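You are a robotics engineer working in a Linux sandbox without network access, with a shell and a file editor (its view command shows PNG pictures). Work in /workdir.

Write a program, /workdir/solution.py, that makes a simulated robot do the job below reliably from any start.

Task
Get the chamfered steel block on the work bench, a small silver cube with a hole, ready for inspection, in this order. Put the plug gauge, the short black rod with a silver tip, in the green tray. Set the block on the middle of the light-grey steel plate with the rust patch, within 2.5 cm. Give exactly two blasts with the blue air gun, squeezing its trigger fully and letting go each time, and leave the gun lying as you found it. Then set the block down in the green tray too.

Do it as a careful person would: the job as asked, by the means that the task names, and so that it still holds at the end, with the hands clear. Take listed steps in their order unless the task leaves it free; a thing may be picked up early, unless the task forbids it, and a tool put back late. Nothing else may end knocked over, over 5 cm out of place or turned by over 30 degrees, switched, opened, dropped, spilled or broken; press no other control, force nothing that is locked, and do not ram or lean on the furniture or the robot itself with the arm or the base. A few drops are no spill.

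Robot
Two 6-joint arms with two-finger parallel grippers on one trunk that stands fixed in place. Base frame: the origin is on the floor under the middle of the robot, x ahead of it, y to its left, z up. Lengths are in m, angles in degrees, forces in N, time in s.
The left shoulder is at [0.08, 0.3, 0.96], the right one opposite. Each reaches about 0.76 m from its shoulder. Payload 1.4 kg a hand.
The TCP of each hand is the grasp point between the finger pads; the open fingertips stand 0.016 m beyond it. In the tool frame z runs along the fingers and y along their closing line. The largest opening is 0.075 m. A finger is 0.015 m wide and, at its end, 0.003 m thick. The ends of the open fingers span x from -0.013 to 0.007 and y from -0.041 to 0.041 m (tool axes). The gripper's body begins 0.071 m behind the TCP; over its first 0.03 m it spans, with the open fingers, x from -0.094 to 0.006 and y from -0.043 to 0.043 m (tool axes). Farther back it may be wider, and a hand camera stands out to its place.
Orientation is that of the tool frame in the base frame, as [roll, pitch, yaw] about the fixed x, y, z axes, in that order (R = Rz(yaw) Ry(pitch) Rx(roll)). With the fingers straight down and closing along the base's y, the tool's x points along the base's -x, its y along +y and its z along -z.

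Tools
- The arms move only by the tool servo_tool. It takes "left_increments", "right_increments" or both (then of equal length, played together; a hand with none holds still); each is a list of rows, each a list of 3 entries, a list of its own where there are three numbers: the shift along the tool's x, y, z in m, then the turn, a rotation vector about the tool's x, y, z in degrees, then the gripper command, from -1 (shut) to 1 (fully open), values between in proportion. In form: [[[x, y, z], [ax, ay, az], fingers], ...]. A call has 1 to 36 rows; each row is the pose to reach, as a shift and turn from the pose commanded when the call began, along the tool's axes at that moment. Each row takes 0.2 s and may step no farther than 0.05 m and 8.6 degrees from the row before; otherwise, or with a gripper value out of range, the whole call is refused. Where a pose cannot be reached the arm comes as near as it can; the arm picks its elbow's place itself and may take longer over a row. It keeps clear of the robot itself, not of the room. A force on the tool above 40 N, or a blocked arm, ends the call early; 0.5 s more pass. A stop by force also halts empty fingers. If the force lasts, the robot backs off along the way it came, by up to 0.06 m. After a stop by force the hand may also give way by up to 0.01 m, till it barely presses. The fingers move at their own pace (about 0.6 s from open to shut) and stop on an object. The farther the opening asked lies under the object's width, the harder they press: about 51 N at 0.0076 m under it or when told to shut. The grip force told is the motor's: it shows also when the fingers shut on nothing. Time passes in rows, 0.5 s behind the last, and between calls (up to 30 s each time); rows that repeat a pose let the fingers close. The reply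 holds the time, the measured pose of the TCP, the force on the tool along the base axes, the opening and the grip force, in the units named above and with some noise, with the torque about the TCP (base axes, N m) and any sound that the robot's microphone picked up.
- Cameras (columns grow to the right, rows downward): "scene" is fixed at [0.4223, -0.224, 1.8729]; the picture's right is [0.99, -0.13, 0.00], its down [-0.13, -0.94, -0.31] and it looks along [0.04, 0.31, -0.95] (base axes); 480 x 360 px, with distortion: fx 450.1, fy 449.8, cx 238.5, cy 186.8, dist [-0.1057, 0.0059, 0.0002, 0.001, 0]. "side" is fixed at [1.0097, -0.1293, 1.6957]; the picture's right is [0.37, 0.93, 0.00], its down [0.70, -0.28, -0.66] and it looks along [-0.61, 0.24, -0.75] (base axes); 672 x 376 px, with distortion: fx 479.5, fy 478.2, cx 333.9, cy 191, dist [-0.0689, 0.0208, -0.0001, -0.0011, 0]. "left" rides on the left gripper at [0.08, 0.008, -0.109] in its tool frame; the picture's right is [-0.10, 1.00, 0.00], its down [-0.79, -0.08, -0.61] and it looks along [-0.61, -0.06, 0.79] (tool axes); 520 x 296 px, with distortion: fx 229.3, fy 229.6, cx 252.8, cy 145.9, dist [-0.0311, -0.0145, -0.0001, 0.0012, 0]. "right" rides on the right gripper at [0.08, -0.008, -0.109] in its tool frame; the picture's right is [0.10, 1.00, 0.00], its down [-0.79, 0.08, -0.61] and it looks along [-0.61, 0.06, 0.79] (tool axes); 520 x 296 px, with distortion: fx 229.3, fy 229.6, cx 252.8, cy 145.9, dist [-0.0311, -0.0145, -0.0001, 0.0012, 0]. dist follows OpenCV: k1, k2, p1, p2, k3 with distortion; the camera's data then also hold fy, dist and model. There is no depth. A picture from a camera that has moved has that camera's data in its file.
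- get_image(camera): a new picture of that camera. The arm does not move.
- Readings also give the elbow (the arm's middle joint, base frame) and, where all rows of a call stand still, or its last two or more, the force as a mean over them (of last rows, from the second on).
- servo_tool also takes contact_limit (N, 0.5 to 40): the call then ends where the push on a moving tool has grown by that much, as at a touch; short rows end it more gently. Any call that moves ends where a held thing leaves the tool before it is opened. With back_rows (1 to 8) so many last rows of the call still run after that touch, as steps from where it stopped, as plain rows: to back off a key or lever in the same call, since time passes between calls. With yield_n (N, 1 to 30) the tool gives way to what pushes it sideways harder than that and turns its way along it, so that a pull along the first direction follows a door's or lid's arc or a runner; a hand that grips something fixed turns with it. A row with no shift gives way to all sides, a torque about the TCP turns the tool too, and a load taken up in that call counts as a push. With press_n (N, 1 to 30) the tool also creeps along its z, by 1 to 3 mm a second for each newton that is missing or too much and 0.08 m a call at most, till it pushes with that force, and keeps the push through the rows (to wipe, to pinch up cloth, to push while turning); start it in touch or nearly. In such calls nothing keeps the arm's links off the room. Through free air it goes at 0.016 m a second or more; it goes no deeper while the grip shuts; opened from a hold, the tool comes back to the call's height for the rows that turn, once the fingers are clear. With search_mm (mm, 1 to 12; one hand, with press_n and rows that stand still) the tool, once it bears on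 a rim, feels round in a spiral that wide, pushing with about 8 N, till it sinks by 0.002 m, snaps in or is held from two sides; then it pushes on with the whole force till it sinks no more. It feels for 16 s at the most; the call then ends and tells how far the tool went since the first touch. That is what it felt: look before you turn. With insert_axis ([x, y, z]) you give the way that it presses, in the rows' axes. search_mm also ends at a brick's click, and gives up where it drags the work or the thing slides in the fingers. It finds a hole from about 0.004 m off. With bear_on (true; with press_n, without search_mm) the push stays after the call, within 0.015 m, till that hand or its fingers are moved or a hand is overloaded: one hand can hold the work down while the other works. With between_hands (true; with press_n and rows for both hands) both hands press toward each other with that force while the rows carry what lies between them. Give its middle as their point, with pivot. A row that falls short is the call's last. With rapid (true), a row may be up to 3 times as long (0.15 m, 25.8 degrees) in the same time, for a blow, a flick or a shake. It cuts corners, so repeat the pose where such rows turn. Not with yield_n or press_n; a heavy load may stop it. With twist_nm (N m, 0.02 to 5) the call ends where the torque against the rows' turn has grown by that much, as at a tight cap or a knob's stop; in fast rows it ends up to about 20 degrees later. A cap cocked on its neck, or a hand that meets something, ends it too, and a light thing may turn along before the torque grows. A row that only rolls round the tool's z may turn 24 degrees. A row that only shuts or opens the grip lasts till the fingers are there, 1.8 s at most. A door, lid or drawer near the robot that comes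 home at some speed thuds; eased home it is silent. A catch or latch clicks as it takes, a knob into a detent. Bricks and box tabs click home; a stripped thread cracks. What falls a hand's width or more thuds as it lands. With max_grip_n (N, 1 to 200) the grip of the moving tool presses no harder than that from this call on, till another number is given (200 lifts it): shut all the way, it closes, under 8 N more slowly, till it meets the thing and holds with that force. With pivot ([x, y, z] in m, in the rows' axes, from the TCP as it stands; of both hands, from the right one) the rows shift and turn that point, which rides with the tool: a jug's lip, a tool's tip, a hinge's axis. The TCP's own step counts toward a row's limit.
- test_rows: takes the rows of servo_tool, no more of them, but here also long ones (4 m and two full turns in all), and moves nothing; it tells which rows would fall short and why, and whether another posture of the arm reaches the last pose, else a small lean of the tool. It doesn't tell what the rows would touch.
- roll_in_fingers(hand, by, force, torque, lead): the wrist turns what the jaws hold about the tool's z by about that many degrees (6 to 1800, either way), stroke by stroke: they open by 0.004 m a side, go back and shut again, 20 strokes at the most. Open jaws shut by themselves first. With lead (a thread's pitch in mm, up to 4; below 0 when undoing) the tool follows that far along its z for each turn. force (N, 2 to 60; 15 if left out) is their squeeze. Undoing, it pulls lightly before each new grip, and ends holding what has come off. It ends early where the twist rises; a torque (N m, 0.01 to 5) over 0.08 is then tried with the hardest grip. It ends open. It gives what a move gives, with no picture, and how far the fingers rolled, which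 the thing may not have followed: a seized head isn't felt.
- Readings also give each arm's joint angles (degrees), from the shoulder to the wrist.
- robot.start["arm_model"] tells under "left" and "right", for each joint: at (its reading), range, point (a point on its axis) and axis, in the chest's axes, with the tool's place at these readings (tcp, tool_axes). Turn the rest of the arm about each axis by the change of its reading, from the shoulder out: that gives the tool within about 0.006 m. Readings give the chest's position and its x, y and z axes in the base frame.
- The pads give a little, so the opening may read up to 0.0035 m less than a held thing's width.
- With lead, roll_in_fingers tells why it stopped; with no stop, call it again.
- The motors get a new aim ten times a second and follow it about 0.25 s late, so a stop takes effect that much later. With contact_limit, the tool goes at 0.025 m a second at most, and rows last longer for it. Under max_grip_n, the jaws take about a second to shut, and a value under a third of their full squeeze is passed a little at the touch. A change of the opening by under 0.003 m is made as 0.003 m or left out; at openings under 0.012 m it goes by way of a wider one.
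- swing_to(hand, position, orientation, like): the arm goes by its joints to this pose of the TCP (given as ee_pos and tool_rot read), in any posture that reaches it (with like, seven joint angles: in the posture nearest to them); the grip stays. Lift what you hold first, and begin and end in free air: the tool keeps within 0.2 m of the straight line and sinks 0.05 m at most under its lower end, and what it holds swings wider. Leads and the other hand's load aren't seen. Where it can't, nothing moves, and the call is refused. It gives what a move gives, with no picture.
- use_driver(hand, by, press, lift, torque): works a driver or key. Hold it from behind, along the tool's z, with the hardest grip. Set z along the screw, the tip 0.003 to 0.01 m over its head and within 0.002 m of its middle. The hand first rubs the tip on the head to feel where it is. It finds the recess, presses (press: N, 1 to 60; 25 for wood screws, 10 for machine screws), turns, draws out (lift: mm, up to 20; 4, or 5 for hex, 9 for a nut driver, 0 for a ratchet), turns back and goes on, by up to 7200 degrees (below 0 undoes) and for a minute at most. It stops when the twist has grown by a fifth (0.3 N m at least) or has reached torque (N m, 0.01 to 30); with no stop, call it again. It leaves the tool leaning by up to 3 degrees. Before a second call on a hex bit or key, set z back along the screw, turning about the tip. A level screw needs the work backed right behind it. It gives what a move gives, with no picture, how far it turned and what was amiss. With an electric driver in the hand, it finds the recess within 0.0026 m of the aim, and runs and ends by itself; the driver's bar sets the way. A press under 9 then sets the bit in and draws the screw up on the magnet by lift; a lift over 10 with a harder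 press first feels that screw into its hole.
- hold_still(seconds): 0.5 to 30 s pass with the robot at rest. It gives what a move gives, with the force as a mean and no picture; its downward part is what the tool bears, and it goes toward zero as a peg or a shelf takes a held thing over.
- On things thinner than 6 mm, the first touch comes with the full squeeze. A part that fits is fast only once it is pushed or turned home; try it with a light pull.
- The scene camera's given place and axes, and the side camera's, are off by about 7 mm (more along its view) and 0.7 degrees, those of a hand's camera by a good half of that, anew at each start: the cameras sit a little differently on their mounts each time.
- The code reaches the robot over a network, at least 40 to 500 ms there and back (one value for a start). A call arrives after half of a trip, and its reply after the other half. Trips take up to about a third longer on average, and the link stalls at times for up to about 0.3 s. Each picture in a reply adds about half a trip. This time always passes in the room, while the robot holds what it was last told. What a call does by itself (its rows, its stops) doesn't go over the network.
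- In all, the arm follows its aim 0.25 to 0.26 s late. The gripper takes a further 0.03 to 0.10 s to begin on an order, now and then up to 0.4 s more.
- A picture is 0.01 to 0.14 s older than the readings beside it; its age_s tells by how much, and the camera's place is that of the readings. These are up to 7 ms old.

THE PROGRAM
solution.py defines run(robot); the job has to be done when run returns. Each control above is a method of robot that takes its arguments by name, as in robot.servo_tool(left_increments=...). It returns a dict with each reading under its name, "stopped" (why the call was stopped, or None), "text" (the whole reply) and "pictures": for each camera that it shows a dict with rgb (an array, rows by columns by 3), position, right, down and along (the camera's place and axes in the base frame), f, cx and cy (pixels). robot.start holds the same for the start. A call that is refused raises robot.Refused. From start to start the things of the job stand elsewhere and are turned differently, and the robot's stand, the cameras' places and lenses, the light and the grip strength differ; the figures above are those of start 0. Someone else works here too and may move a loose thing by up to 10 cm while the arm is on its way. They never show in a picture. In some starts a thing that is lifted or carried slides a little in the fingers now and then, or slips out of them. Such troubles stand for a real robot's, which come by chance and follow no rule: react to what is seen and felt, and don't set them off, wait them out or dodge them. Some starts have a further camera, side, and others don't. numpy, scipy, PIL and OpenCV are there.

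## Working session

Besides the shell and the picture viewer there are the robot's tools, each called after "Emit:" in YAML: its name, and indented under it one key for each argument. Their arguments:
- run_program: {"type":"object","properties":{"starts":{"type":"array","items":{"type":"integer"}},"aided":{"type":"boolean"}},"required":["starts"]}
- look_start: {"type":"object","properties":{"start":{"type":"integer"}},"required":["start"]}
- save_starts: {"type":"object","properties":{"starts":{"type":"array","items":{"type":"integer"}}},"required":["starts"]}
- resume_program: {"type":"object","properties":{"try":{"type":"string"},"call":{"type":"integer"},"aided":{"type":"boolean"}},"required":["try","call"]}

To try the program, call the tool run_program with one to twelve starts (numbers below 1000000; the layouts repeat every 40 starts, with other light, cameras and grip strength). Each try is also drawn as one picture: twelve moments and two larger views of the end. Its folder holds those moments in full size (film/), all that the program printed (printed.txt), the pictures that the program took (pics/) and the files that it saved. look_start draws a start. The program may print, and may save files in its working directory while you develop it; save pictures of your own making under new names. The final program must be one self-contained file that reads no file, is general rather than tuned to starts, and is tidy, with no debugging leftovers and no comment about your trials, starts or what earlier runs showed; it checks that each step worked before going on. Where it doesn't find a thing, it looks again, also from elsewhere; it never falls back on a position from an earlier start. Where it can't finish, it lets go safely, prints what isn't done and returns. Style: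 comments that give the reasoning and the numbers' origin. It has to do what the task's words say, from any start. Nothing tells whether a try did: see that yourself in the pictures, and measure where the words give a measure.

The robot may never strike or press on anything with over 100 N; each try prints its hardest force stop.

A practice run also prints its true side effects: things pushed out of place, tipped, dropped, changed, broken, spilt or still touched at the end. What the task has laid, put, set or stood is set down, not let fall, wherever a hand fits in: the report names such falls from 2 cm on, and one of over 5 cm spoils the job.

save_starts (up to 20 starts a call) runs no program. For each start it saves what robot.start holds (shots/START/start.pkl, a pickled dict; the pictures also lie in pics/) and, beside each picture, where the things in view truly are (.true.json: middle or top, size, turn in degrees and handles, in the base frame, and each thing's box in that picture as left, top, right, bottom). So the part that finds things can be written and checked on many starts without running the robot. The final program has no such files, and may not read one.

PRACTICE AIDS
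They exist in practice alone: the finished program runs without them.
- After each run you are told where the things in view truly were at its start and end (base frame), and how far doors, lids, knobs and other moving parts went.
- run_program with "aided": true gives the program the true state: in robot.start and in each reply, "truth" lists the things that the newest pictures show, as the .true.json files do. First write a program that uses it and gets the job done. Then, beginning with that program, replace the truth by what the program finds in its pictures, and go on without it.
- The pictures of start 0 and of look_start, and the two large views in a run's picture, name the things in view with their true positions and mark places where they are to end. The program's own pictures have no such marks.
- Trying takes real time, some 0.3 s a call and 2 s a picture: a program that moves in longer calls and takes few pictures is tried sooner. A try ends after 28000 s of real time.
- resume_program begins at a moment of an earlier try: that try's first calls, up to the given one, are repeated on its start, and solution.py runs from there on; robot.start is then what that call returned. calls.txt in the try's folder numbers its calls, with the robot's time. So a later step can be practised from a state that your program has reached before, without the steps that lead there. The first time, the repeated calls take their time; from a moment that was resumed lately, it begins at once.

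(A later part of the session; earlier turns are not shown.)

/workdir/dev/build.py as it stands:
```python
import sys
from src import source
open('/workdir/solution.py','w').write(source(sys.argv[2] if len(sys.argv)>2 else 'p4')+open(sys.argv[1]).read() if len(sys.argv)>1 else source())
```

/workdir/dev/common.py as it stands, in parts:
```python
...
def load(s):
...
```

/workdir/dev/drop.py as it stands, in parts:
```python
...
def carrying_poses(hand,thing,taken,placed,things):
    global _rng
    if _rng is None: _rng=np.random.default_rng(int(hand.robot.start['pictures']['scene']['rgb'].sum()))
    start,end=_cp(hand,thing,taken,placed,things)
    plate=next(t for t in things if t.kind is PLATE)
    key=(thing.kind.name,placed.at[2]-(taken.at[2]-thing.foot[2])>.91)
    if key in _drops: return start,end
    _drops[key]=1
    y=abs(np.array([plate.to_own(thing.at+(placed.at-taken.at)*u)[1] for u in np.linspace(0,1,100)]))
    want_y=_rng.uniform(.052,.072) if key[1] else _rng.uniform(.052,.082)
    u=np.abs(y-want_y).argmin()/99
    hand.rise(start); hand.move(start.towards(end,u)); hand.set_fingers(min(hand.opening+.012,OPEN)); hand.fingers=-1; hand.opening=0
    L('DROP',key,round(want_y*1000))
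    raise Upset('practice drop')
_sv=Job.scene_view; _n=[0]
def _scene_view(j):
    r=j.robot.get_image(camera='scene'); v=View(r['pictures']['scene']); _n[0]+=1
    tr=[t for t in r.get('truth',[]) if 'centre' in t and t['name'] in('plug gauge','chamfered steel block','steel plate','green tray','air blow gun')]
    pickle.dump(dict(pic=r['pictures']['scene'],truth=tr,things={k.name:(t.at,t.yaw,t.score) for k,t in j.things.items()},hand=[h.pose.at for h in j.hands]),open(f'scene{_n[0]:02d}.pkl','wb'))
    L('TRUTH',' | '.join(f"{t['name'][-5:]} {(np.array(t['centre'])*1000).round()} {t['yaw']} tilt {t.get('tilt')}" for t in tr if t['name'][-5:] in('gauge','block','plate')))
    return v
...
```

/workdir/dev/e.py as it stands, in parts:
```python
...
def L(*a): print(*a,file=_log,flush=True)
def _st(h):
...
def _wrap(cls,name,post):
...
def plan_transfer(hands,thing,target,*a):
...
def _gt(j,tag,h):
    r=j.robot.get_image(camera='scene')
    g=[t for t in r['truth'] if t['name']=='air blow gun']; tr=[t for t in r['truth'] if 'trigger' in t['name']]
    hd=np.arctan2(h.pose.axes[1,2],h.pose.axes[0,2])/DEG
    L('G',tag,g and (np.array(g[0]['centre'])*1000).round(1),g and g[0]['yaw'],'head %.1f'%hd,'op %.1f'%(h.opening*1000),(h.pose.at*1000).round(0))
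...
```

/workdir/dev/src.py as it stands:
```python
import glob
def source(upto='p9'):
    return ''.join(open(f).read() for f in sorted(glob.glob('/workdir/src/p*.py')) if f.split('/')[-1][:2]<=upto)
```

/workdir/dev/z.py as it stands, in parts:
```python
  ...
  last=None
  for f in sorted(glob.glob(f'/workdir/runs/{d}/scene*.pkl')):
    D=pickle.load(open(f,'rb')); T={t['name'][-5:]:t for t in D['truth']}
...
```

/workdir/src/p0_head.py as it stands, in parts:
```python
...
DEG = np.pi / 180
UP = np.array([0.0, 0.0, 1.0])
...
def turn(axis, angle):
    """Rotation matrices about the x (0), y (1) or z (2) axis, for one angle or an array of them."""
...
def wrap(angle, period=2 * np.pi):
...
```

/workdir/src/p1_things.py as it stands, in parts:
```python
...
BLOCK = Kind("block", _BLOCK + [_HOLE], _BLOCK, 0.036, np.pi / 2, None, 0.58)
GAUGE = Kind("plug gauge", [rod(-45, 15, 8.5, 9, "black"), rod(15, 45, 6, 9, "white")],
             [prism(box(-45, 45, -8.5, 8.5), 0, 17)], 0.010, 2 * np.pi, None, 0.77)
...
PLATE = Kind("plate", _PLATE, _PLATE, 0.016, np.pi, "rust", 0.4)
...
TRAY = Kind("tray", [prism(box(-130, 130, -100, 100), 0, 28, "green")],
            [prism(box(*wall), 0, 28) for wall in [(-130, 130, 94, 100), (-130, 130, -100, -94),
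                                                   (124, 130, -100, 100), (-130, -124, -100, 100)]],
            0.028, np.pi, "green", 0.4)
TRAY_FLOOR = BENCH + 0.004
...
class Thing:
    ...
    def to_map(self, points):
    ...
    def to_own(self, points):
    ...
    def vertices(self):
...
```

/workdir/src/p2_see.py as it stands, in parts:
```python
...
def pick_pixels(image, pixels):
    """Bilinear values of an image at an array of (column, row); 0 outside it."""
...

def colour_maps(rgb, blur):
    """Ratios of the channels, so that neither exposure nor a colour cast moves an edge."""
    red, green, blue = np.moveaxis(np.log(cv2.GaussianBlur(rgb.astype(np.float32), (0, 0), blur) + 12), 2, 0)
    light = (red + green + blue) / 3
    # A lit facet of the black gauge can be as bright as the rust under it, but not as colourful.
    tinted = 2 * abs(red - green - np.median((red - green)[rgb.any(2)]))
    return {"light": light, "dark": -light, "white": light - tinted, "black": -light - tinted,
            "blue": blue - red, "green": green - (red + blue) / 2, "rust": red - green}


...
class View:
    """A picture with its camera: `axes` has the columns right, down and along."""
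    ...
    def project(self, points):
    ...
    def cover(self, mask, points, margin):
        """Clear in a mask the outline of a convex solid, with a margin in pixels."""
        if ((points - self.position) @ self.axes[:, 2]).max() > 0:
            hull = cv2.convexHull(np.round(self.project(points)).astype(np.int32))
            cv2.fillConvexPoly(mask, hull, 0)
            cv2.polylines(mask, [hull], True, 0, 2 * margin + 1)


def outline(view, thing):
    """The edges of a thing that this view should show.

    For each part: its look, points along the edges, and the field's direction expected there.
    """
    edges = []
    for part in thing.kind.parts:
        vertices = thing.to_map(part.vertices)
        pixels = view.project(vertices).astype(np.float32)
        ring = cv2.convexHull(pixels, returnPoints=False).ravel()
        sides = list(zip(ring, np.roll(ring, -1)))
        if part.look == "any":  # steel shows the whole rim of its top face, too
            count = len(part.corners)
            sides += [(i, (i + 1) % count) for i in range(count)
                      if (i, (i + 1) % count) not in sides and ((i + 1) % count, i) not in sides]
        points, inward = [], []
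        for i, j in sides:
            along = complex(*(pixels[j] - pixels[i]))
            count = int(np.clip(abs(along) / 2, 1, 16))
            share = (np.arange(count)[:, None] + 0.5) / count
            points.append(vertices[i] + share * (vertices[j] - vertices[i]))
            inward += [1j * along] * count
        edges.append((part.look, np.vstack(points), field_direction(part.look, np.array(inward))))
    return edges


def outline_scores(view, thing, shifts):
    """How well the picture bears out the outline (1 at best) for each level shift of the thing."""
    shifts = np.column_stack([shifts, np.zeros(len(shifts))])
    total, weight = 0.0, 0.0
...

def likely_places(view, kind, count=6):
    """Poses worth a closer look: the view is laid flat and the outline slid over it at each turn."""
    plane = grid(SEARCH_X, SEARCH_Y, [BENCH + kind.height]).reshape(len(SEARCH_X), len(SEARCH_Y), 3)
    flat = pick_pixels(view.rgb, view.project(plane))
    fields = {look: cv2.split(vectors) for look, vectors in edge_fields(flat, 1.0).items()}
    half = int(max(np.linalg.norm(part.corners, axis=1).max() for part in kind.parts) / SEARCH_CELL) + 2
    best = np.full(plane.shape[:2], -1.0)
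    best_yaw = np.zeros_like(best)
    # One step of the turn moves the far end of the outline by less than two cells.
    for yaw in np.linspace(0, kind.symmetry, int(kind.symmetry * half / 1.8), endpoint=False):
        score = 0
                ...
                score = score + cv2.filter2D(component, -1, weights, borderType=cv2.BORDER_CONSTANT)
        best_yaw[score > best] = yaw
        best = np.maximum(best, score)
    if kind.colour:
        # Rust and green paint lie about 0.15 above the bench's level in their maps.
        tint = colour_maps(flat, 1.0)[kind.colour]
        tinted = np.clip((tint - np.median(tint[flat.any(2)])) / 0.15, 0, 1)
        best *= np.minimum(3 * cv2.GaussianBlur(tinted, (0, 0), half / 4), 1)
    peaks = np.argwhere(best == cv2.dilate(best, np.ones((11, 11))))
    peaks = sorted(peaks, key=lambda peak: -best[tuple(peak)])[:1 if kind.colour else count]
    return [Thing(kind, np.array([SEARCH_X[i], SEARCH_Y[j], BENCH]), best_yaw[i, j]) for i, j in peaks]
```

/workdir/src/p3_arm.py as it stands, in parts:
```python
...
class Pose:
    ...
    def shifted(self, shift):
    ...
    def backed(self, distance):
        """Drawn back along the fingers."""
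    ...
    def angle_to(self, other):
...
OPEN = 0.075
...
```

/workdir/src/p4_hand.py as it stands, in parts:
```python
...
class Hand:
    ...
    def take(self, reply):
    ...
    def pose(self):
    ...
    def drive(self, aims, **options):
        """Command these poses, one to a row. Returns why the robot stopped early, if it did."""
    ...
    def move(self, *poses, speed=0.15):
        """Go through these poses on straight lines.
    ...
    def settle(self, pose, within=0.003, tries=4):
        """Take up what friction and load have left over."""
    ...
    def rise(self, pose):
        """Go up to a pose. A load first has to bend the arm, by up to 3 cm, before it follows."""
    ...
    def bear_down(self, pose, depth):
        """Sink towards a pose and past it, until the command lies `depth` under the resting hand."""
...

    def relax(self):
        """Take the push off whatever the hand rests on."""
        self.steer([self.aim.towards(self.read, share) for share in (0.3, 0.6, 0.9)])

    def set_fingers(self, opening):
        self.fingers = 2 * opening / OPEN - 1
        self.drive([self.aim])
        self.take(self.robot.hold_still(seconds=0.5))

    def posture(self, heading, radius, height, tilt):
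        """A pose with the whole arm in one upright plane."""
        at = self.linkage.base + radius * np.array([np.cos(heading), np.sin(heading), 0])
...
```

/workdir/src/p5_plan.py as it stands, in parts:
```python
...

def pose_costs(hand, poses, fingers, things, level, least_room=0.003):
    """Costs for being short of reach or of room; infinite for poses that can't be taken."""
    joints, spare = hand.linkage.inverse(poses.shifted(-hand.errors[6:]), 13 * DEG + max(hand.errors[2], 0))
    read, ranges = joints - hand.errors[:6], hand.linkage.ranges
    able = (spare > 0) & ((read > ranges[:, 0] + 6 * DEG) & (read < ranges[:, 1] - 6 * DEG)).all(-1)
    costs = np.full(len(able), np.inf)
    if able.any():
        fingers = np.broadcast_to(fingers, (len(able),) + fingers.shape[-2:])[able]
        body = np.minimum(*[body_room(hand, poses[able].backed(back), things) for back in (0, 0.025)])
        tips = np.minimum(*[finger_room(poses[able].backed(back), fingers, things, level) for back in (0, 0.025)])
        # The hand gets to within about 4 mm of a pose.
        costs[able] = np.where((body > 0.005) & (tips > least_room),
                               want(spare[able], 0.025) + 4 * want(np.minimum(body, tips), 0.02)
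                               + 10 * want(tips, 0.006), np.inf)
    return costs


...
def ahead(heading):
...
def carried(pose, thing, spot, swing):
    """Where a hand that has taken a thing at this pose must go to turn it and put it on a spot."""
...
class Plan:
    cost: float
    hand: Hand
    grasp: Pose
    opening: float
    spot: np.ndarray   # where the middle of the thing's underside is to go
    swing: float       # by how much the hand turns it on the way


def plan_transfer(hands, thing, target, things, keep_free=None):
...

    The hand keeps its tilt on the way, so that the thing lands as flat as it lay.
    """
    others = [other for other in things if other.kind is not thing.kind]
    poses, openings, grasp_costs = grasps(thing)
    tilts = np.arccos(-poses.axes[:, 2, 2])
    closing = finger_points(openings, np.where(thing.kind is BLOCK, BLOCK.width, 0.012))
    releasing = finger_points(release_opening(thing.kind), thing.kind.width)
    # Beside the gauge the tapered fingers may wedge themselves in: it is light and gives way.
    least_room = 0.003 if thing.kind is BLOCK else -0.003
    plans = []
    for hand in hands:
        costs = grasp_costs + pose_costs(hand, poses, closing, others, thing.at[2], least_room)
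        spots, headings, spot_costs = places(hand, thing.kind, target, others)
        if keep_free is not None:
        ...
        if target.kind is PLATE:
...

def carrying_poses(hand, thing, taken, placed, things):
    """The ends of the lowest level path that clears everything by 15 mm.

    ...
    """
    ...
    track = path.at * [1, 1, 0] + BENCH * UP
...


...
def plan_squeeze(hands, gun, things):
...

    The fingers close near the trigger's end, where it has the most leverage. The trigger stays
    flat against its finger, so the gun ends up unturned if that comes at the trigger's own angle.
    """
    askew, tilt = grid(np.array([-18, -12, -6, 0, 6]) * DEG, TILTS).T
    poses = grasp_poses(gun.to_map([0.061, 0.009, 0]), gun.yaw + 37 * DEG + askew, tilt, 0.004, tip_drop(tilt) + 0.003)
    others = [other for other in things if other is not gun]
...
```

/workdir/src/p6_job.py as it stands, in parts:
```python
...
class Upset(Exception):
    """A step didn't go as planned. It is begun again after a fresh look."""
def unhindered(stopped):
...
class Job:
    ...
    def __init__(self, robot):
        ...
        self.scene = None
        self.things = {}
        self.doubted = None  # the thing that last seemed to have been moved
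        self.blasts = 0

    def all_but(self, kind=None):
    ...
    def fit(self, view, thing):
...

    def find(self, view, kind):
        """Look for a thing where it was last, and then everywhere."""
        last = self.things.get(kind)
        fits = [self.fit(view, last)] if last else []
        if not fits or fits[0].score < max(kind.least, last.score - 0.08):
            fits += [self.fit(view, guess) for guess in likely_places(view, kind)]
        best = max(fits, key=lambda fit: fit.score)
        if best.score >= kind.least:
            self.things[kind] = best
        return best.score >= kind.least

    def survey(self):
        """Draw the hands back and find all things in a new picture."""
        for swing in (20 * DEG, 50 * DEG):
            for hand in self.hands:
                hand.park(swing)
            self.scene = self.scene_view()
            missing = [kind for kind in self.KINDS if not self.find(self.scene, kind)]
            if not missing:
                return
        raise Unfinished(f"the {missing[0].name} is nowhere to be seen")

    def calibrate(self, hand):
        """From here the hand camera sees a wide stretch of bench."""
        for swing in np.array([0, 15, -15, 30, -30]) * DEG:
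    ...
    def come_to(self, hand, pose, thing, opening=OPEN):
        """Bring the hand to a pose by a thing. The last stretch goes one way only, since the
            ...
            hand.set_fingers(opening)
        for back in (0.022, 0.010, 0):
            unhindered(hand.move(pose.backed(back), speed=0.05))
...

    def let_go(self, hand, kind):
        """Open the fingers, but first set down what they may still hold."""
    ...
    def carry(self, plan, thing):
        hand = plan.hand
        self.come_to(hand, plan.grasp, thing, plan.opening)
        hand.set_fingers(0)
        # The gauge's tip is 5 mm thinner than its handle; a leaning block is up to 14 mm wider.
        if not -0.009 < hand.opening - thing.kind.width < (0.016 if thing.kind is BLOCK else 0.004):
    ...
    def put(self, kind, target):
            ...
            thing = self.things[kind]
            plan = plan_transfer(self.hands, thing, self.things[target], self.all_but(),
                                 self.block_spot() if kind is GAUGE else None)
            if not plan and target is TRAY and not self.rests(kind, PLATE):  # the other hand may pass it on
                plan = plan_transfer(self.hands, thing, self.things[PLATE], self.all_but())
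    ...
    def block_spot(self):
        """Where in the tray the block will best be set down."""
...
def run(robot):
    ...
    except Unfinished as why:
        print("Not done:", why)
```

View /workdir/dev/o.png

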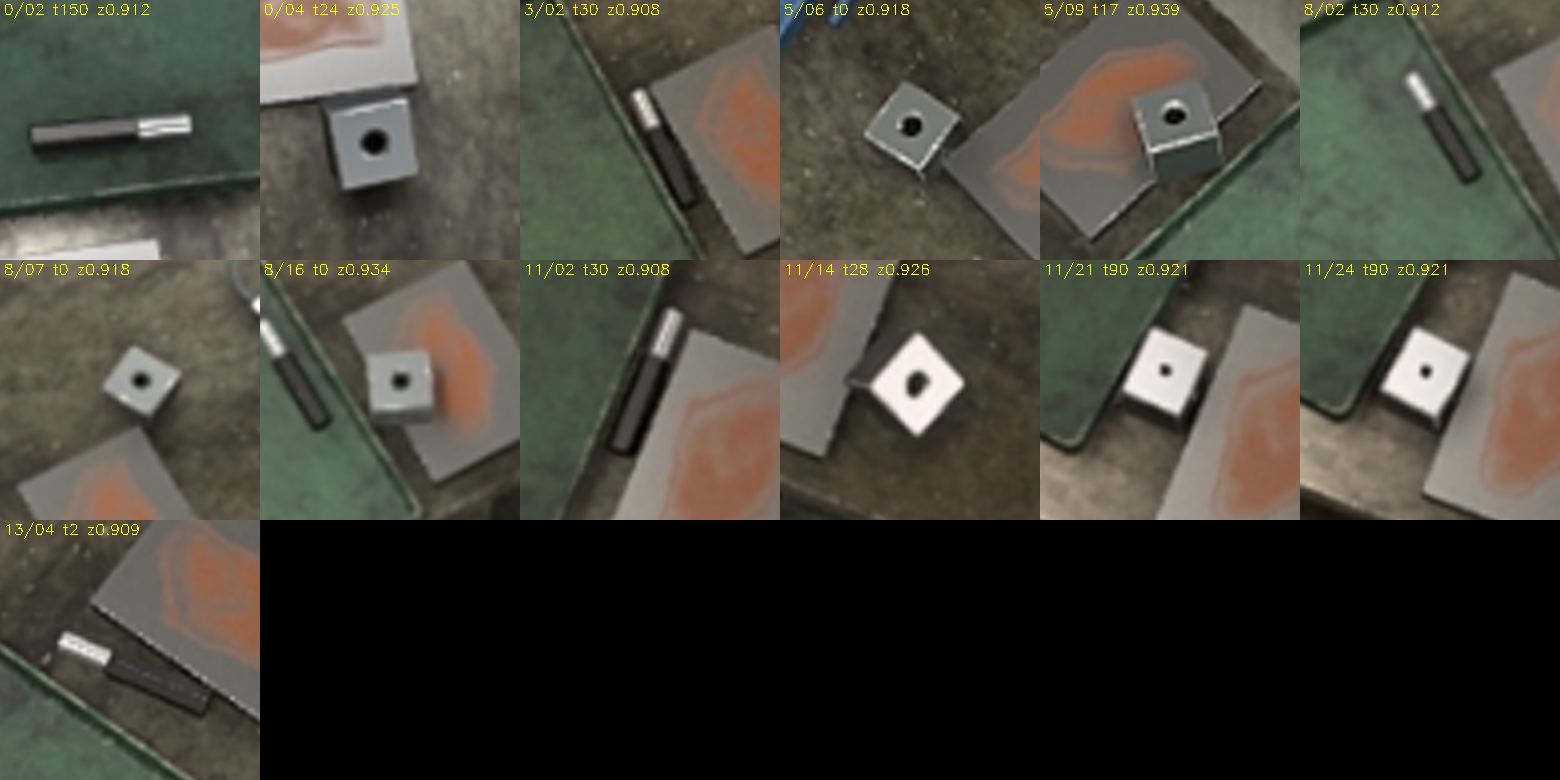

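```bash
cd /workdir/src; python3 - <<'EOF'
import re
p=open('p2_see.py').read()
p=p.replace('''def colour_maps(rgb, blur):
    """Ratios of the channels, so that neither exposure nor a colour cast moves an edge."""
    red, green, blue = np.moveaxis(np.log(cv2.GaussianBlur(rgb.astype(np.float32), (0, 0), blur) + 12), 2, 0)
''','''def log_colours(rgb, blur):
    """Differences of these are ratios, which exposure and a colour cast leave alone.
    The 12 levels added keep the noise of dark pixels down."""
    return np.log(cv2.GaussianBlur(rgb.astype(np.float32), (0, 0), blur) + 12)


def colour_maps(rgb, blur):
    red, green, blue = np.moveaxis(log_colours(rgb, blur), 2, 0)
''')
p=p.replace('''            cv2.polylines(mask, [hull], True, 0, 2 * margin + 1)

''','''            cv2.polylines(mask, [hull], True, 0, 2 * margin + 1)

    def silhouette(self, thing, margin=0):
        mask = np.ones_like(self.clear)
        for part in thing.kind.parts:
            self.cover(mask, thing.to_map(part.vertices), margin)
        return mask == 0


class Backdrop:
    """The scene without one thing, pieced together from the pictures so far.

    Black on a dark bench or steel on steel has a faint outline, but it still differs from what
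    was there before.
    """

    def __init__(self, view, thing):
        self.colours = log_colours(view.rgb, 0.8)
        self.hidden = view.silhouette(thing, 3)  # here it still shows the thing itself

    def update(self, view, thing):
        free = ~view.silhouette(thing, 3)
        self.colours[free] = log_colours(view.rgb, 0.8)[free]
        self.hidden &= ~free

    def presence(self, view):
        """For each pixel, from 0 to 1: may the thing be there? Noise alone stays under 6 %."""
        change = log_colours(view.rgb, 0.8) - self.colours
        changed = np.clip((abs(change - np.median(change, axis=(0, 1))).max(2) - 0.06) / 0.1, 0, 1)
        return np.where(self.hidden, 1 - changed, changed).astype(np.float32)

''')
p=p.replace('''def likely_places(view, kind, count=6):
    """Poses worth a closer look: the view is laid flat and the outline slid over it at each turn."""
''','''def likely_places(view, kind, bonus, count=6):
    """Poses worth a closer look: the view is laid flat and the outline slid over it at each turn.
    `bonus` is a picture of what is to be added to the score of a thing at each pixel."""
''')
p=p.replace('''    peaks = np.argwhere(best ==''','''    best += cv2.GaussianBlur(pick_pixels(bonus, view.project(plane)), (0, 0), 2)
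    peaks = np.argwhere(best ==''')
open('p2_see.py','w').write(p)

p=open('p6_job.py').read()
old=p[p.index('    def find(self, view, kind):'):p.index('    def survey(self):')]
new='''    def find(self, view, kind):
        """Look for a thing where it was last, and then everywhere."""
        backdrop = self.backdrops.get(kind) if view is self.scene else None
        bonus = 0.25 * backdrop.presence(view) if backdrop else np.zeros_like(view.grey)

        def merit(fit):
            under = bonus[view.silhouette(fit)]
            return fit.score + under.sum() / max(under.size, 1)

        last = self.things.get(kind)
        fits = [self.fit(view, last)] if last else []
        if not fits or merit(fits[0]) < kind.least or fits[0].score < last.score - 0.08:
            fits += [self.fit(view, guess) for guess in likely_places(view, kind, bonus)]
        best = max(fits, key=merit)
        if merit(best) < kind.least:
            return False
        self.things[kind] = best
        if backdrop:
            backdrop.update(view, best)
        else:
            self.backdrops[kind] = Backdrop(self.scene, best)
        return True

'''
p=p.replace(old,new).replace("        self.things = {}\n","        self.things = {}\n        self.backdrops = {}\n")
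open('p6_job.py','w').write(p)
EOF
cd ../dev; cat > t_seq.py <<'EOF'
"""replay the surveys of harness runs through Job.find"""
import sys,glob,pickle,time
from src import source
exec(source('p9'))
for d in sys.argv[1:]:
    j=Job.__new__(Job); j.things={}; j.backdrops={}
    for f in sorted(glob.glob(f'/workdir/runs/{d}/scene*.pkl')):
        D=pickle.load(open(f,'rb')); T={t['name'][-5:]:t for t in D['truth']}
        if max(np.hypot(h[0]-.34,abs(h[1])-.4) for h in D['hand'])>.05 and j.things: continue
        j.scene=v=View(D['pic']); o=f'{d} {f[-6:-4]}'
        for k in Job.KINDS:
            pres=j.backdrops[k].presence(v) if k in j.backdrops else None
            ok=j.find(v,k)
            n=k.name[-5:]
            if k is PLATE: off=j.things[k].at[:2]-T['plate']['centre'][:2]
            if k in(GAUGE,BLOCK) and n in T:
                t=j.things[k]; c=t.vertices.mean(0)
                e=(c[:2]-off-T[n]['centre'][:2])*1000
                ye=wrap(t.yaw-(T[n]['yaw']+180)*DEG,k.symmetry)/DEG
                o+=f" | {n} {'ok' if ok else 'MISSING'} s{t.score:.2f} p{pres[v.silhouette(t)].mean() if pres is not None else 0:.2f} e{e.round()} {ye:.0f} z{(c[2]-T[n]['centre'][2])*1000:.0f} t{T[n]['tilt']}/{np.arccos(t.lean[2,2])/DEG:.0f}"
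            elif not ok: o+=f' {n} MISSING'
        print(o,flush=True)
EOF
python3 t_seq.py 013_start0 013_start3 013_start13 013_start11 013_start5 013_start8
```

```text
013_start0 01 | gauge ok s0.91 p0.00 e[ 1. -1.] -1 z-0 t0/0 | block ok s0.86 p0.00 e[ 2. -2.] -0 z0 t0/0
013_start0 02 | gauge ok s0.76 p0.98 e[ 2. -6.] 6 z0 t150/0 | block ok s0.86 p1.00 e[ 2. -2.] -0 z0 t0/0
013_start0 04 | gauge ok s0.76 p0.98 e[ 2. -6.] 6 z0 t150/0 | block ok s0.86 p0.96 e[ 2. -5.] -1 z-7 t24/0
013_start3 01 | gauge ok s0.94 p0.00 e[-1.  0.] -1 z-0 t0/0 | block ok s0.82 p0.00 e[-4.  2.] 1 z0 t0/0
013_start3 02 | gauge ok s0.90 p0.95 e[-3.  1.] 2 z1 t30/0 | block ok s0.81 p1.00 e[-4.  3.] 1 z0 t0/0
013_start3 04 | gauge ok s0.90 p0.95 e[-3.  1.] 2 z1 t30/0 | block ok s0.82 p1.00 e[-4.  3.] 1 z0 t0/0
013_start3 06 | gauge ok s0.78 p0.96 e[-2.  2.] 1 z1 t30/0 | block ok s0.82 p1.00 e[-4.  3.] 1 z0 t0/0
013_start3 07 | gauge ok s0.73 p0.88 e[-0. 10.] -10 z1 t30/0 | block ok s0.82 p1.00 e[-4.  3.] 1 z0 t0/0
013_start13 01 | gauge ok s0.93 p0.00 e[-0.  0.] -2 z-0 t0/0 | block ok s0.86 p0.00 e[-1.  0.] 1 z0 t0/0
013_start13 03 | gauge ok s0.94 p0.90 e[0. 1.] -1 z1 t30/0 | block ok s0.86 p1.00 e[-1.  0.] 1 z0 t0/0
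013_start13 04 | gauge ok s0.60 p0.91 e[0. 6.] -12 z-0 t2/0 | block ok s0.86 p1.00 e[-1.  1.] 1 z0 t0/0
013_start11 01 | gauge ok s0.95 p0.00 e[-1. -1.] -1 z-0 t0/0 | block ok s0.89 p0.00 e[-3.  1.] 0 z0 t0/0
013_start11 02 | gauge ok s0.82 p0.89 e[-2. -1.] -1 z1 t30/0 | block ok s0.89 p1.00 e[-3.  1.] 0 z0 t0/0
013_start11 04 | gauge ok s0.81 p0.88 e[-2. -1.] -1 z1 t30/0 | block ok s0.89 p1.00 e[-3.  1.] 0 z0 t0/0
013_start11 07 | gauge ok s0.70 p0.91 e[-0.  5.] -9 z15 t30/19 | block ok s0.89 p1.00 e[-3.  1.] 0 z0 t0/0
013_start11 10 | gauge ok s0.83 p0.69 e[-2. -1.] 0 z1 t30/0 | block ok s0.89 p1.00 e[-3.  1.] 0 z0 t0/0
013_start11 13 | gauge ok s0.88 p0.91 e[-1. -1.] -1 z0 t30/0 | block ok s0.89 p1.00 e[-3.  1.] 0 z0 t0/0
013_start11 14 | gauge ok s0.88 p0.91 e[-1. -2.] -1 z0 t30/0 | block ok s0.83 p0.51 e[-3. -7.] -4 z-8 t28/0
013_start11 16 | gauge ok s0.87 p0.91 e[-1. -2.] -1 z0 t30/0 | block ok s0.83 p0.51 e[-3. -7.] -3 z-8 t28/0
013_start11 19 | gauge ok s0.87 p0.91 e[-1. -2.] -1 z0 t30/0 | block ok s0.79 p0.94 e[-3. -1.] -1 z0 t0/0
013_start11 20 | gauge ok s0.87 p0.91 e[-1. -2.] -1 z0 t30/0 | block ok s0.79 p0.94 e[-3. -1.] -1 z0 t0/0
013_start11 21 | gauge ok s0.87 p0.91 e[-1. -1.] -1 z0 t30/0 | block ok s0.76 p0.96 e[1. 0.] -5 z-3 t90/0
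013_start11 24 | gauge ok s0.87 p0.92 e[-0. -0.] -1 z0 t30/0 | block ok s0.78 p0.97 e[0. 1.] -4 z-3 t90/0
013_start11 27 | gauge ok s0.87 p0.91 e[-1. -1.] -0 z0 t30/0 | block ok s0.63 p0.95 e[1. 0.] -0 z-3 t90/0
013_start5 01 | gauge ok s0.95 p0.00 e[0. 0.] 1 z-0 t0/0 | block ok s0.83 p0.00 e[3. 3.] -0 z0 t0/0
013_start5 03 | gauge ok s0.93 p0.82 e[1. 1.] -1 z1 t30/0 | block ok s0.83 p1.00 e[3. 3.] -0 z0 t0/0
013_start5 04 | gauge ok s0.95 p0.97 e[1. 1.] 0 z1 t30/0 | block ok s0.83 p1.00 e[3. 3.] -0 z0 t0/0
013_start5 05 | gauge ok s0.94 p0.97 e[-2.  2.] 1 z0 t30/0 | block ok s0.83 p1.00 e[3. 3.] -0 z0 t0/0
013_start5 06 | gauge ok s0.94 p0.97 e[-1.  2.] 1 z0 t30/0 | block ok s0.78 p0.91 e[2. 3.] 0 z0 t0/0
013_start5 07 | gauge ok s0.94 p0.98 e[-2.  2.] 0 z0 t30/0 | block ok s0.81 p0.98 e[2. 2.] 1 z0 t0/0
013_start5 08 | gauge ok s0.94 p0.98 e[-2.  2.] 0 z0 t30/0 | block ok s0.81 p0.97 e[2. 2.] 1 z0 t0/0
013_start5 09 | gauge ok s0.94 p0.97 e[-1.  1.] 1 z0 t30/0 | block ok s0.72 p0.90 e[-2. -3.] 3 z-5 t17/0
013_start5 12 | gauge ok s0.94 p0.97 e[-2.  2.] 1 z0 t30/0 | block ok s0.90 p0.97 e[-1.  1.] 1 z0 t0/0
013_start8 01 | gauge ok s0.94 p0.00 e[-2. -0.] -2 z-0 t0/0 | block ok s0.79 p0.00 e[-4.  1.] -2 z0 t0/0
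013_start8 02 | gauge ok s0.93 p0.96 e[-3. -2.] -0 z0 t30/0 | block ok s0.79 p1.00 e[-4.  1.] -2 z0 t0/0
013_start8 04 | gauge ok s0.93 p0.96 e[-3. -2.] -0 z0 t30/0 | block ok s0.79 p1.00 e[-4.  1.] -2 z0 t0/0
013_start8 07 | gauge ok s0.93 p0.96 e[-2. -2.] -0 z0 t30/0 | block ok s0.76 p0.78 e[-4. -0.] 0 z0 t0/0
013_start8 09 | gauge ok s0.93 p0.96 e[-2. -2.] -0 z0 t30/0 | block ok s0.76 p0.78 e[-4. -0.] 0 z0 t0/0
013_start8 11 | gauge ok s0.93 p0.96 e[-2. -2.] -0 z0 t30/0 | block ok s0.78 p0.97 e[-3.  1.] 2 z0 t0/0
013_start8 12 | gauge ok s0.93 p0.96 e[-2. -2.] -0 z0 t30/0 | block ok s0.78 p0.96 e[-3.  1.] 2 z0 t0/0
013_start8 14 | gauge ok s0.93 p0.96 e[-2. -2.] -0 z0 t30/0 | block ok s0.78 p0.96 e[-3.  1.] 2 z0 t0/0
013_start8 16 | gauge ok s0.93 p0.96 e[-2. -3.] -0 z0 t30/0 | block ok s0.75 p0.90 e[-3. -1.] -5 z0 t0/0
013_start8 18 | gauge ok s0.93 p0.96 e[-2. -2.] -0 z0 t30/0 | block ok s0.79 p0.96 e[-1. -2.] -2 z0 t0/0
```

```bash
cd /workdir/src; python3 - <<'EOF'
p=open('p5_plan.py').read()
p=p.replace('''def pose_costs(hand, poses, fingers, things, level, least_room=0.003):''','''def pose_costs(hand, poses, fingers, things, level):''')
p=p.replace("(tips > least_room)","(tips > 0.002)")
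p=p.replace('''    # Beside the gauge the tapered fingers may wedge themselves in: it is light and gives way.
    least_room = 0.003 if thing.kind is BLOCK else -0.003
''','')
p=p.replace("others, thing.at[2], least_room)","others, thing.at[2])")
p=p.replace('''    swing: float       # by how much the hand turns it on the way
''','''    swing: float       # by how much the hand turns it on the way
    slide: np.ndarray = None  # the way that the fingers go sideways into the grasp, if they do
''')
p=p.replace('''def carrying_poses(''','''def plan_prise(hands, gauge, things, keep_free):
    """For a gauge that has fallen between plate and tray, with no room for a finger beside it.

    The fingers come down with one on the gauge and one on the plate, and slide away from the
    plate till they drop in. On the way one shoves the light tray aside by about 2 cm, and the
    other steps off the plate's edge and rolls the gauge along.
    """
    plate, tray = [next(thing for thing in things if thing.kind is kind) for kind in (PLATE, TRAY)]
    aside = ahead(np.array(gauge.yaw + np.pi / 2))
    aside *= np.sign(aside @ (gauge.at - plate.at))
    shoved = replace(tray, at=tray.at + 0.025 * aside)
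    plan = plan_transfer(hands, replace(gauge, at=gauge.at + 0.009 * aside), shoved,
                         [shoved if thing is tray else thing for thing in things], keep_free)
    if not plan:
        return None
    length = aside @ (plan.grasp.at - gauge.at) + plan.opening / 2 + 0.003
    return replace(plan, cost=plan.cost + 4, slide=length * aside)


def carrying_poses(''')
p=p.replace('''    The fingers close near the trigger's end, where it has the most leverage. The trigger stays
    flat against its finger, so the gun ends up unturned if that comes at the trigger's own angle.
''','''    The fingers close near the trigger's end, where it has the most leverage. As they open, the
    trigger stays flat against its finger, so the gun ends up unturned if they come at the angle
    of the trigger's face.
''')
p=p.replace("gun.to_map([0.061, 0.009, 0]), gun.yaw + 37 * DEG + askew","gun.to_map([0.056, 0.012, 0]), gun.yaw + 35 * DEG + askew")
open('p5_plan.py','w').write(p)

p=open('p4_hand.py').read()
p=p.replace('''    def relax(self):''','''    def slide_in(self, pose, way):
        """From a rest on something, go this way sideways, bearing down, till the hand drops to the pose."""
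        along = way / np.linalg.norm(way)
        for _ in range(16):
            here = self.pose.at
            beyond = along @ (here - pose.at)
            if here[2] < pose.at[2] + 0.004 or beyond > 0.005:
                break
            sink = np.clip(self.sag + 0.025, 0, 0.012)
            stopped = self.move(pose.shifted((beyond + 0.004) * along + (here[2] - sink - pose.at[2]) * UP), speed=0.02)
            if stopped:
                return stopped
        return None

    def relax(self):''')
p=p.replace('''        self.drive([self.aim])
        self.take(self.robot.hold_still(seconds=0.5))
''','''        self.drive([self.aim])
        heard = self.reply["text"]
        self.take(self.robot.hold_still(seconds=0.5))
        return heard + self.reply["text"]
''')
open('p4_hand.py','w').write(p)

p=open('p6_job.py').read()
old=p[p.index("        for back in (0.022, 0.010, 0):"):p.index("    def let_go(")]
new='''        for back in (0.022, 0.010, 0, 0, 0):
            goal = pose.backed(back)
            if np.linalg.norm(hand.pose.at - goal.at) > 0.004 or hand.pose.angle_to(goal) > 1.5 * DEG:
                unhindered(hand.move(goal, speed=0.05))
            # In free air, friction holds the hand 15 mm above its command at the most.
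            if hand.sag < -0.025 and hand.pose.at[2] > pose.at[2] + 0.006:
                raise Upset("the fingers came down on something")

    def withdraw(self, hand):
        """Go straight up, so that the fingers don't scrape along what they have let go, and open."""
        hand.rise(hand.pose.shifted(0.045 * UP))
        if hand.fingers < 1:
            hand.set_fingers(OPEN)

'''
p=p.replace(old,new)
p=p.replace('''        self.come_to(hand, plan.grasp, thing, plan.opening)
        hand.set_fingers(0)
''','''        if plan.slide is None:
            self.come_to(hand, plan.grasp, thing, plan.opening)
        else:
            self.come_to(hand, plan.grasp.shifted(0.02 * UP - plan.slide), thing, plan.opening)
            unhindered(hand.bear_down(plan.grasp.shifted(-plan.slide), 0.02))
            unhindered(hand.slide_in(plan.grasp, plan.slide))
            hand.relax()
        hand.set_fingers(0)
''')
p=p.replace('''            plan = plan_transfer(self.hands, thing, self.things[target], self.all_but(),
                                 self.block_spot() if kind is GAUGE else None)
''','''            keep_free = self.block_spot() if kind is GAUGE else None
            plan = plan_transfer(self.hands, thing, self.things[target], self.all_but(), keep_free)
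            if kind is GAUGE and thing.at[2] < TRAY_FLOOR:
                plans = filter(None, [plan, plan_prise(self.hands, thing, self.all_but(), keep_free)])
                plan = min(plans, key=lambda plan: plan.cost, default=None)
''')
open('p6_job.py','w').write(p)
EOF
cd ../dev; cat > gap.py <<'EOF'

# ---- practice harness: put the gauge in the gap, then let the program fetch it
import pickle
_cp=carrying_poses; _done=[]
def carrying_poses(hand,thing,taken,placed,things):
    start,end=_cp(hand,thing,taken,placed,things)
    if _done: return start,end
    _done.append(1)
    rng=np.random.default_rng(int(hand.robot.start['pictures']['scene']['rgb'].sum()))
    plate=next(t for t in things if t.kind is PLATE); tray=next(t for t in things if t.kind is TRAY)
    s=np.sign(plate.to_own(tray.at)[1]); fw=np.sign(np.cos(plate.yaw))
    spot=plate.to_map([fw*rng.uniform(-.01,.025),s*rng.uniform(.058,.066),.030])
    head=np.arctan2(taken.axes[1,2],taken.axes[0,2])
    p=carried(taken,thing,spot,wrap(plate.yaw-head,np.pi))
    hand.rise(start); hand.move(p.shifted(UP*.012)); hand.settle(p.shifted(UP*.012)); hand.move(p,speed=.05); hand.settle(p)
    hand.set_fingers(min(hand.opening+.012,OPEN)); hand.fingers=-1; hand.opening=0
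    raise Upset('practice drop')
_n=[0]
def _scene_view(j):
    r=j.robot.get_image(camera='scene'); v=View(r['pictures']['scene']); _n[0]+=1
    tr=[t for t in r.get('truth',[]) if 'centre' in t and t['name'] in('plug gauge','chamfered steel block','steel plate','green tray','air blow gun')]
    pickle.dump(dict(pic=r['pictures']['scene'],truth=tr,things={k.name:(t.at,t.yaw,t.score) for k,t in j.things.items()},hand=[h.pose.at for h in j.hands]),open(f'scene{_n[0]:02d}.pkl','wb'))
    L('TRUTH',' | '.join(f"{t['name'][-5:]} {(np.array(t['centre'])*1000).round()} {t['yaw']} tilt {t.get('tilt')}" for t in tr if t['name'][-5:] in('gauge',' tray','plate')))
    return v
Job.scene_view=_scene_view
_wrap(Hand,'slide_in',lambda h,r,p,w:L(' SLID',_st(h),'off',((h.pose.at-p.at)*1000).round(1),'way',(w*1000).round()))
def run(robot):
    j=Job(robot)
    try:
        j.survey()
        for h in j.hands: j.calibrate(h)
        j.put(GAUGE,TRAY)
    except Unfinished as e: print('Not done',e)
EOF
cat log.py gap.py > e.py; python3 build.py e.py p9; python3 - <<'EOF'
import pickle,json
from common import load
for s in range(40):
    d,T=load(s); p=T['steel plate']['centre']; t=T['green tray']
    print(s,p[:2],[round(a-b,3) for a,b in zip(t['centre'][:2],p)],t['yaw'],end=' | ')
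EOF
```

```text
0 [0.51, 0.0] [0.05, 0.175] -180.0 | 1 [0.51, 0.0] [0.093, 0.192] -10.0 | 2 [0.56, 0.0] [0.087, 0.18] 174.0 | 3 [0.51, -0.05] [0.05, 0.175] -180.0 | 4 [0.608, 0.099] [0.185, 0.064] 134.0 | 5 [0.56, -0.05] [0.05, 0.175] -180.0 | 6 [0.51, -0.05] [0.071, 0.196] -14.0 | 7 [0.51, -0.05] [0.063, 0.206] -24.0 | 8 [0.56, 0.0] [0.036, 0.174] -177.0 | 9 [0.51, 0.0] [0.091, 0.185] -1.0 | 10 [0.61, 0.0] [0.03, 0.204] -11.0 | 11 [0.56, 0.0] [0.05, 0.175] -180.0 | 12 [0.61, 0.0] [0.05, 0.175] -180.0 | 13 [0.51, 0.0] [0.044, 0.2] -180.0 | 14 [0.56, 0.0] [-0.002, 0.217] -84.0 | 15 [0.56, 0.1] [0.081, 0.2] 167.0 | 16 [0.51, 0.0] [0.05, 0.175] -180.0 | 17 [0.61, 0.05] [0.023, 0.2] -1.0 | 18 [0.56, 0.0] [0.095, 0.195] 171.0 | 19 [0.51, 0.0] [-0.002, 0.227] -87.0 | 20 [0.51, -0.05] [0.117, 0.188] 174.0 | 21 [0.56, 0.0] [0.061, 0.182] -178.0 | 22 [0.51, 0.0] [0.05, 0.175] -180.0 | 23 [0.51, -0.05] [0.026, 0.196] 5.0 | 24 [0.56, 0.0] [0.05, 0.175] -180.0 | 25 [0.56, 0.0] [0.035, 0.187] 179.0 | 26 [0.51, -0.05] [0.041, 0.196] 1.0 | 27 [0.61, 0.0] [0.025, 0.184] -174.0 | 28 [0.51, -0.05] [0.041, 0.175] 4.0 | 29 [0.61, 0.0] [0.037, 0.209] -23.0 | 30 [0.56, 0.0] [0.05, 0.175] -180.0 | 31 [0.61, 0.0] [0.026, 0.19] 177.0 | 32 [0.56, 0.05] [0.055, 0.184] 0.0 | 33 [0.51, -0.05] [0.047, 0.205] -3.0 | 34 [0.56, -0.05] [0.05, 0.192] 8.0 | 35 [0.56, -0.05] [0.04, 0.202] -16.0 | 36 [0.51, 0.05] [0.073, 0.183] -179.0 | 37 [0.56, 0.1] [0.046, 0.179] -7.0 | 38 [0.56, 0.05] [-0.008, 0.282] 96.0 | 39 [0.56, 0.05] [0.05, 0.175] -180.0 | 
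```

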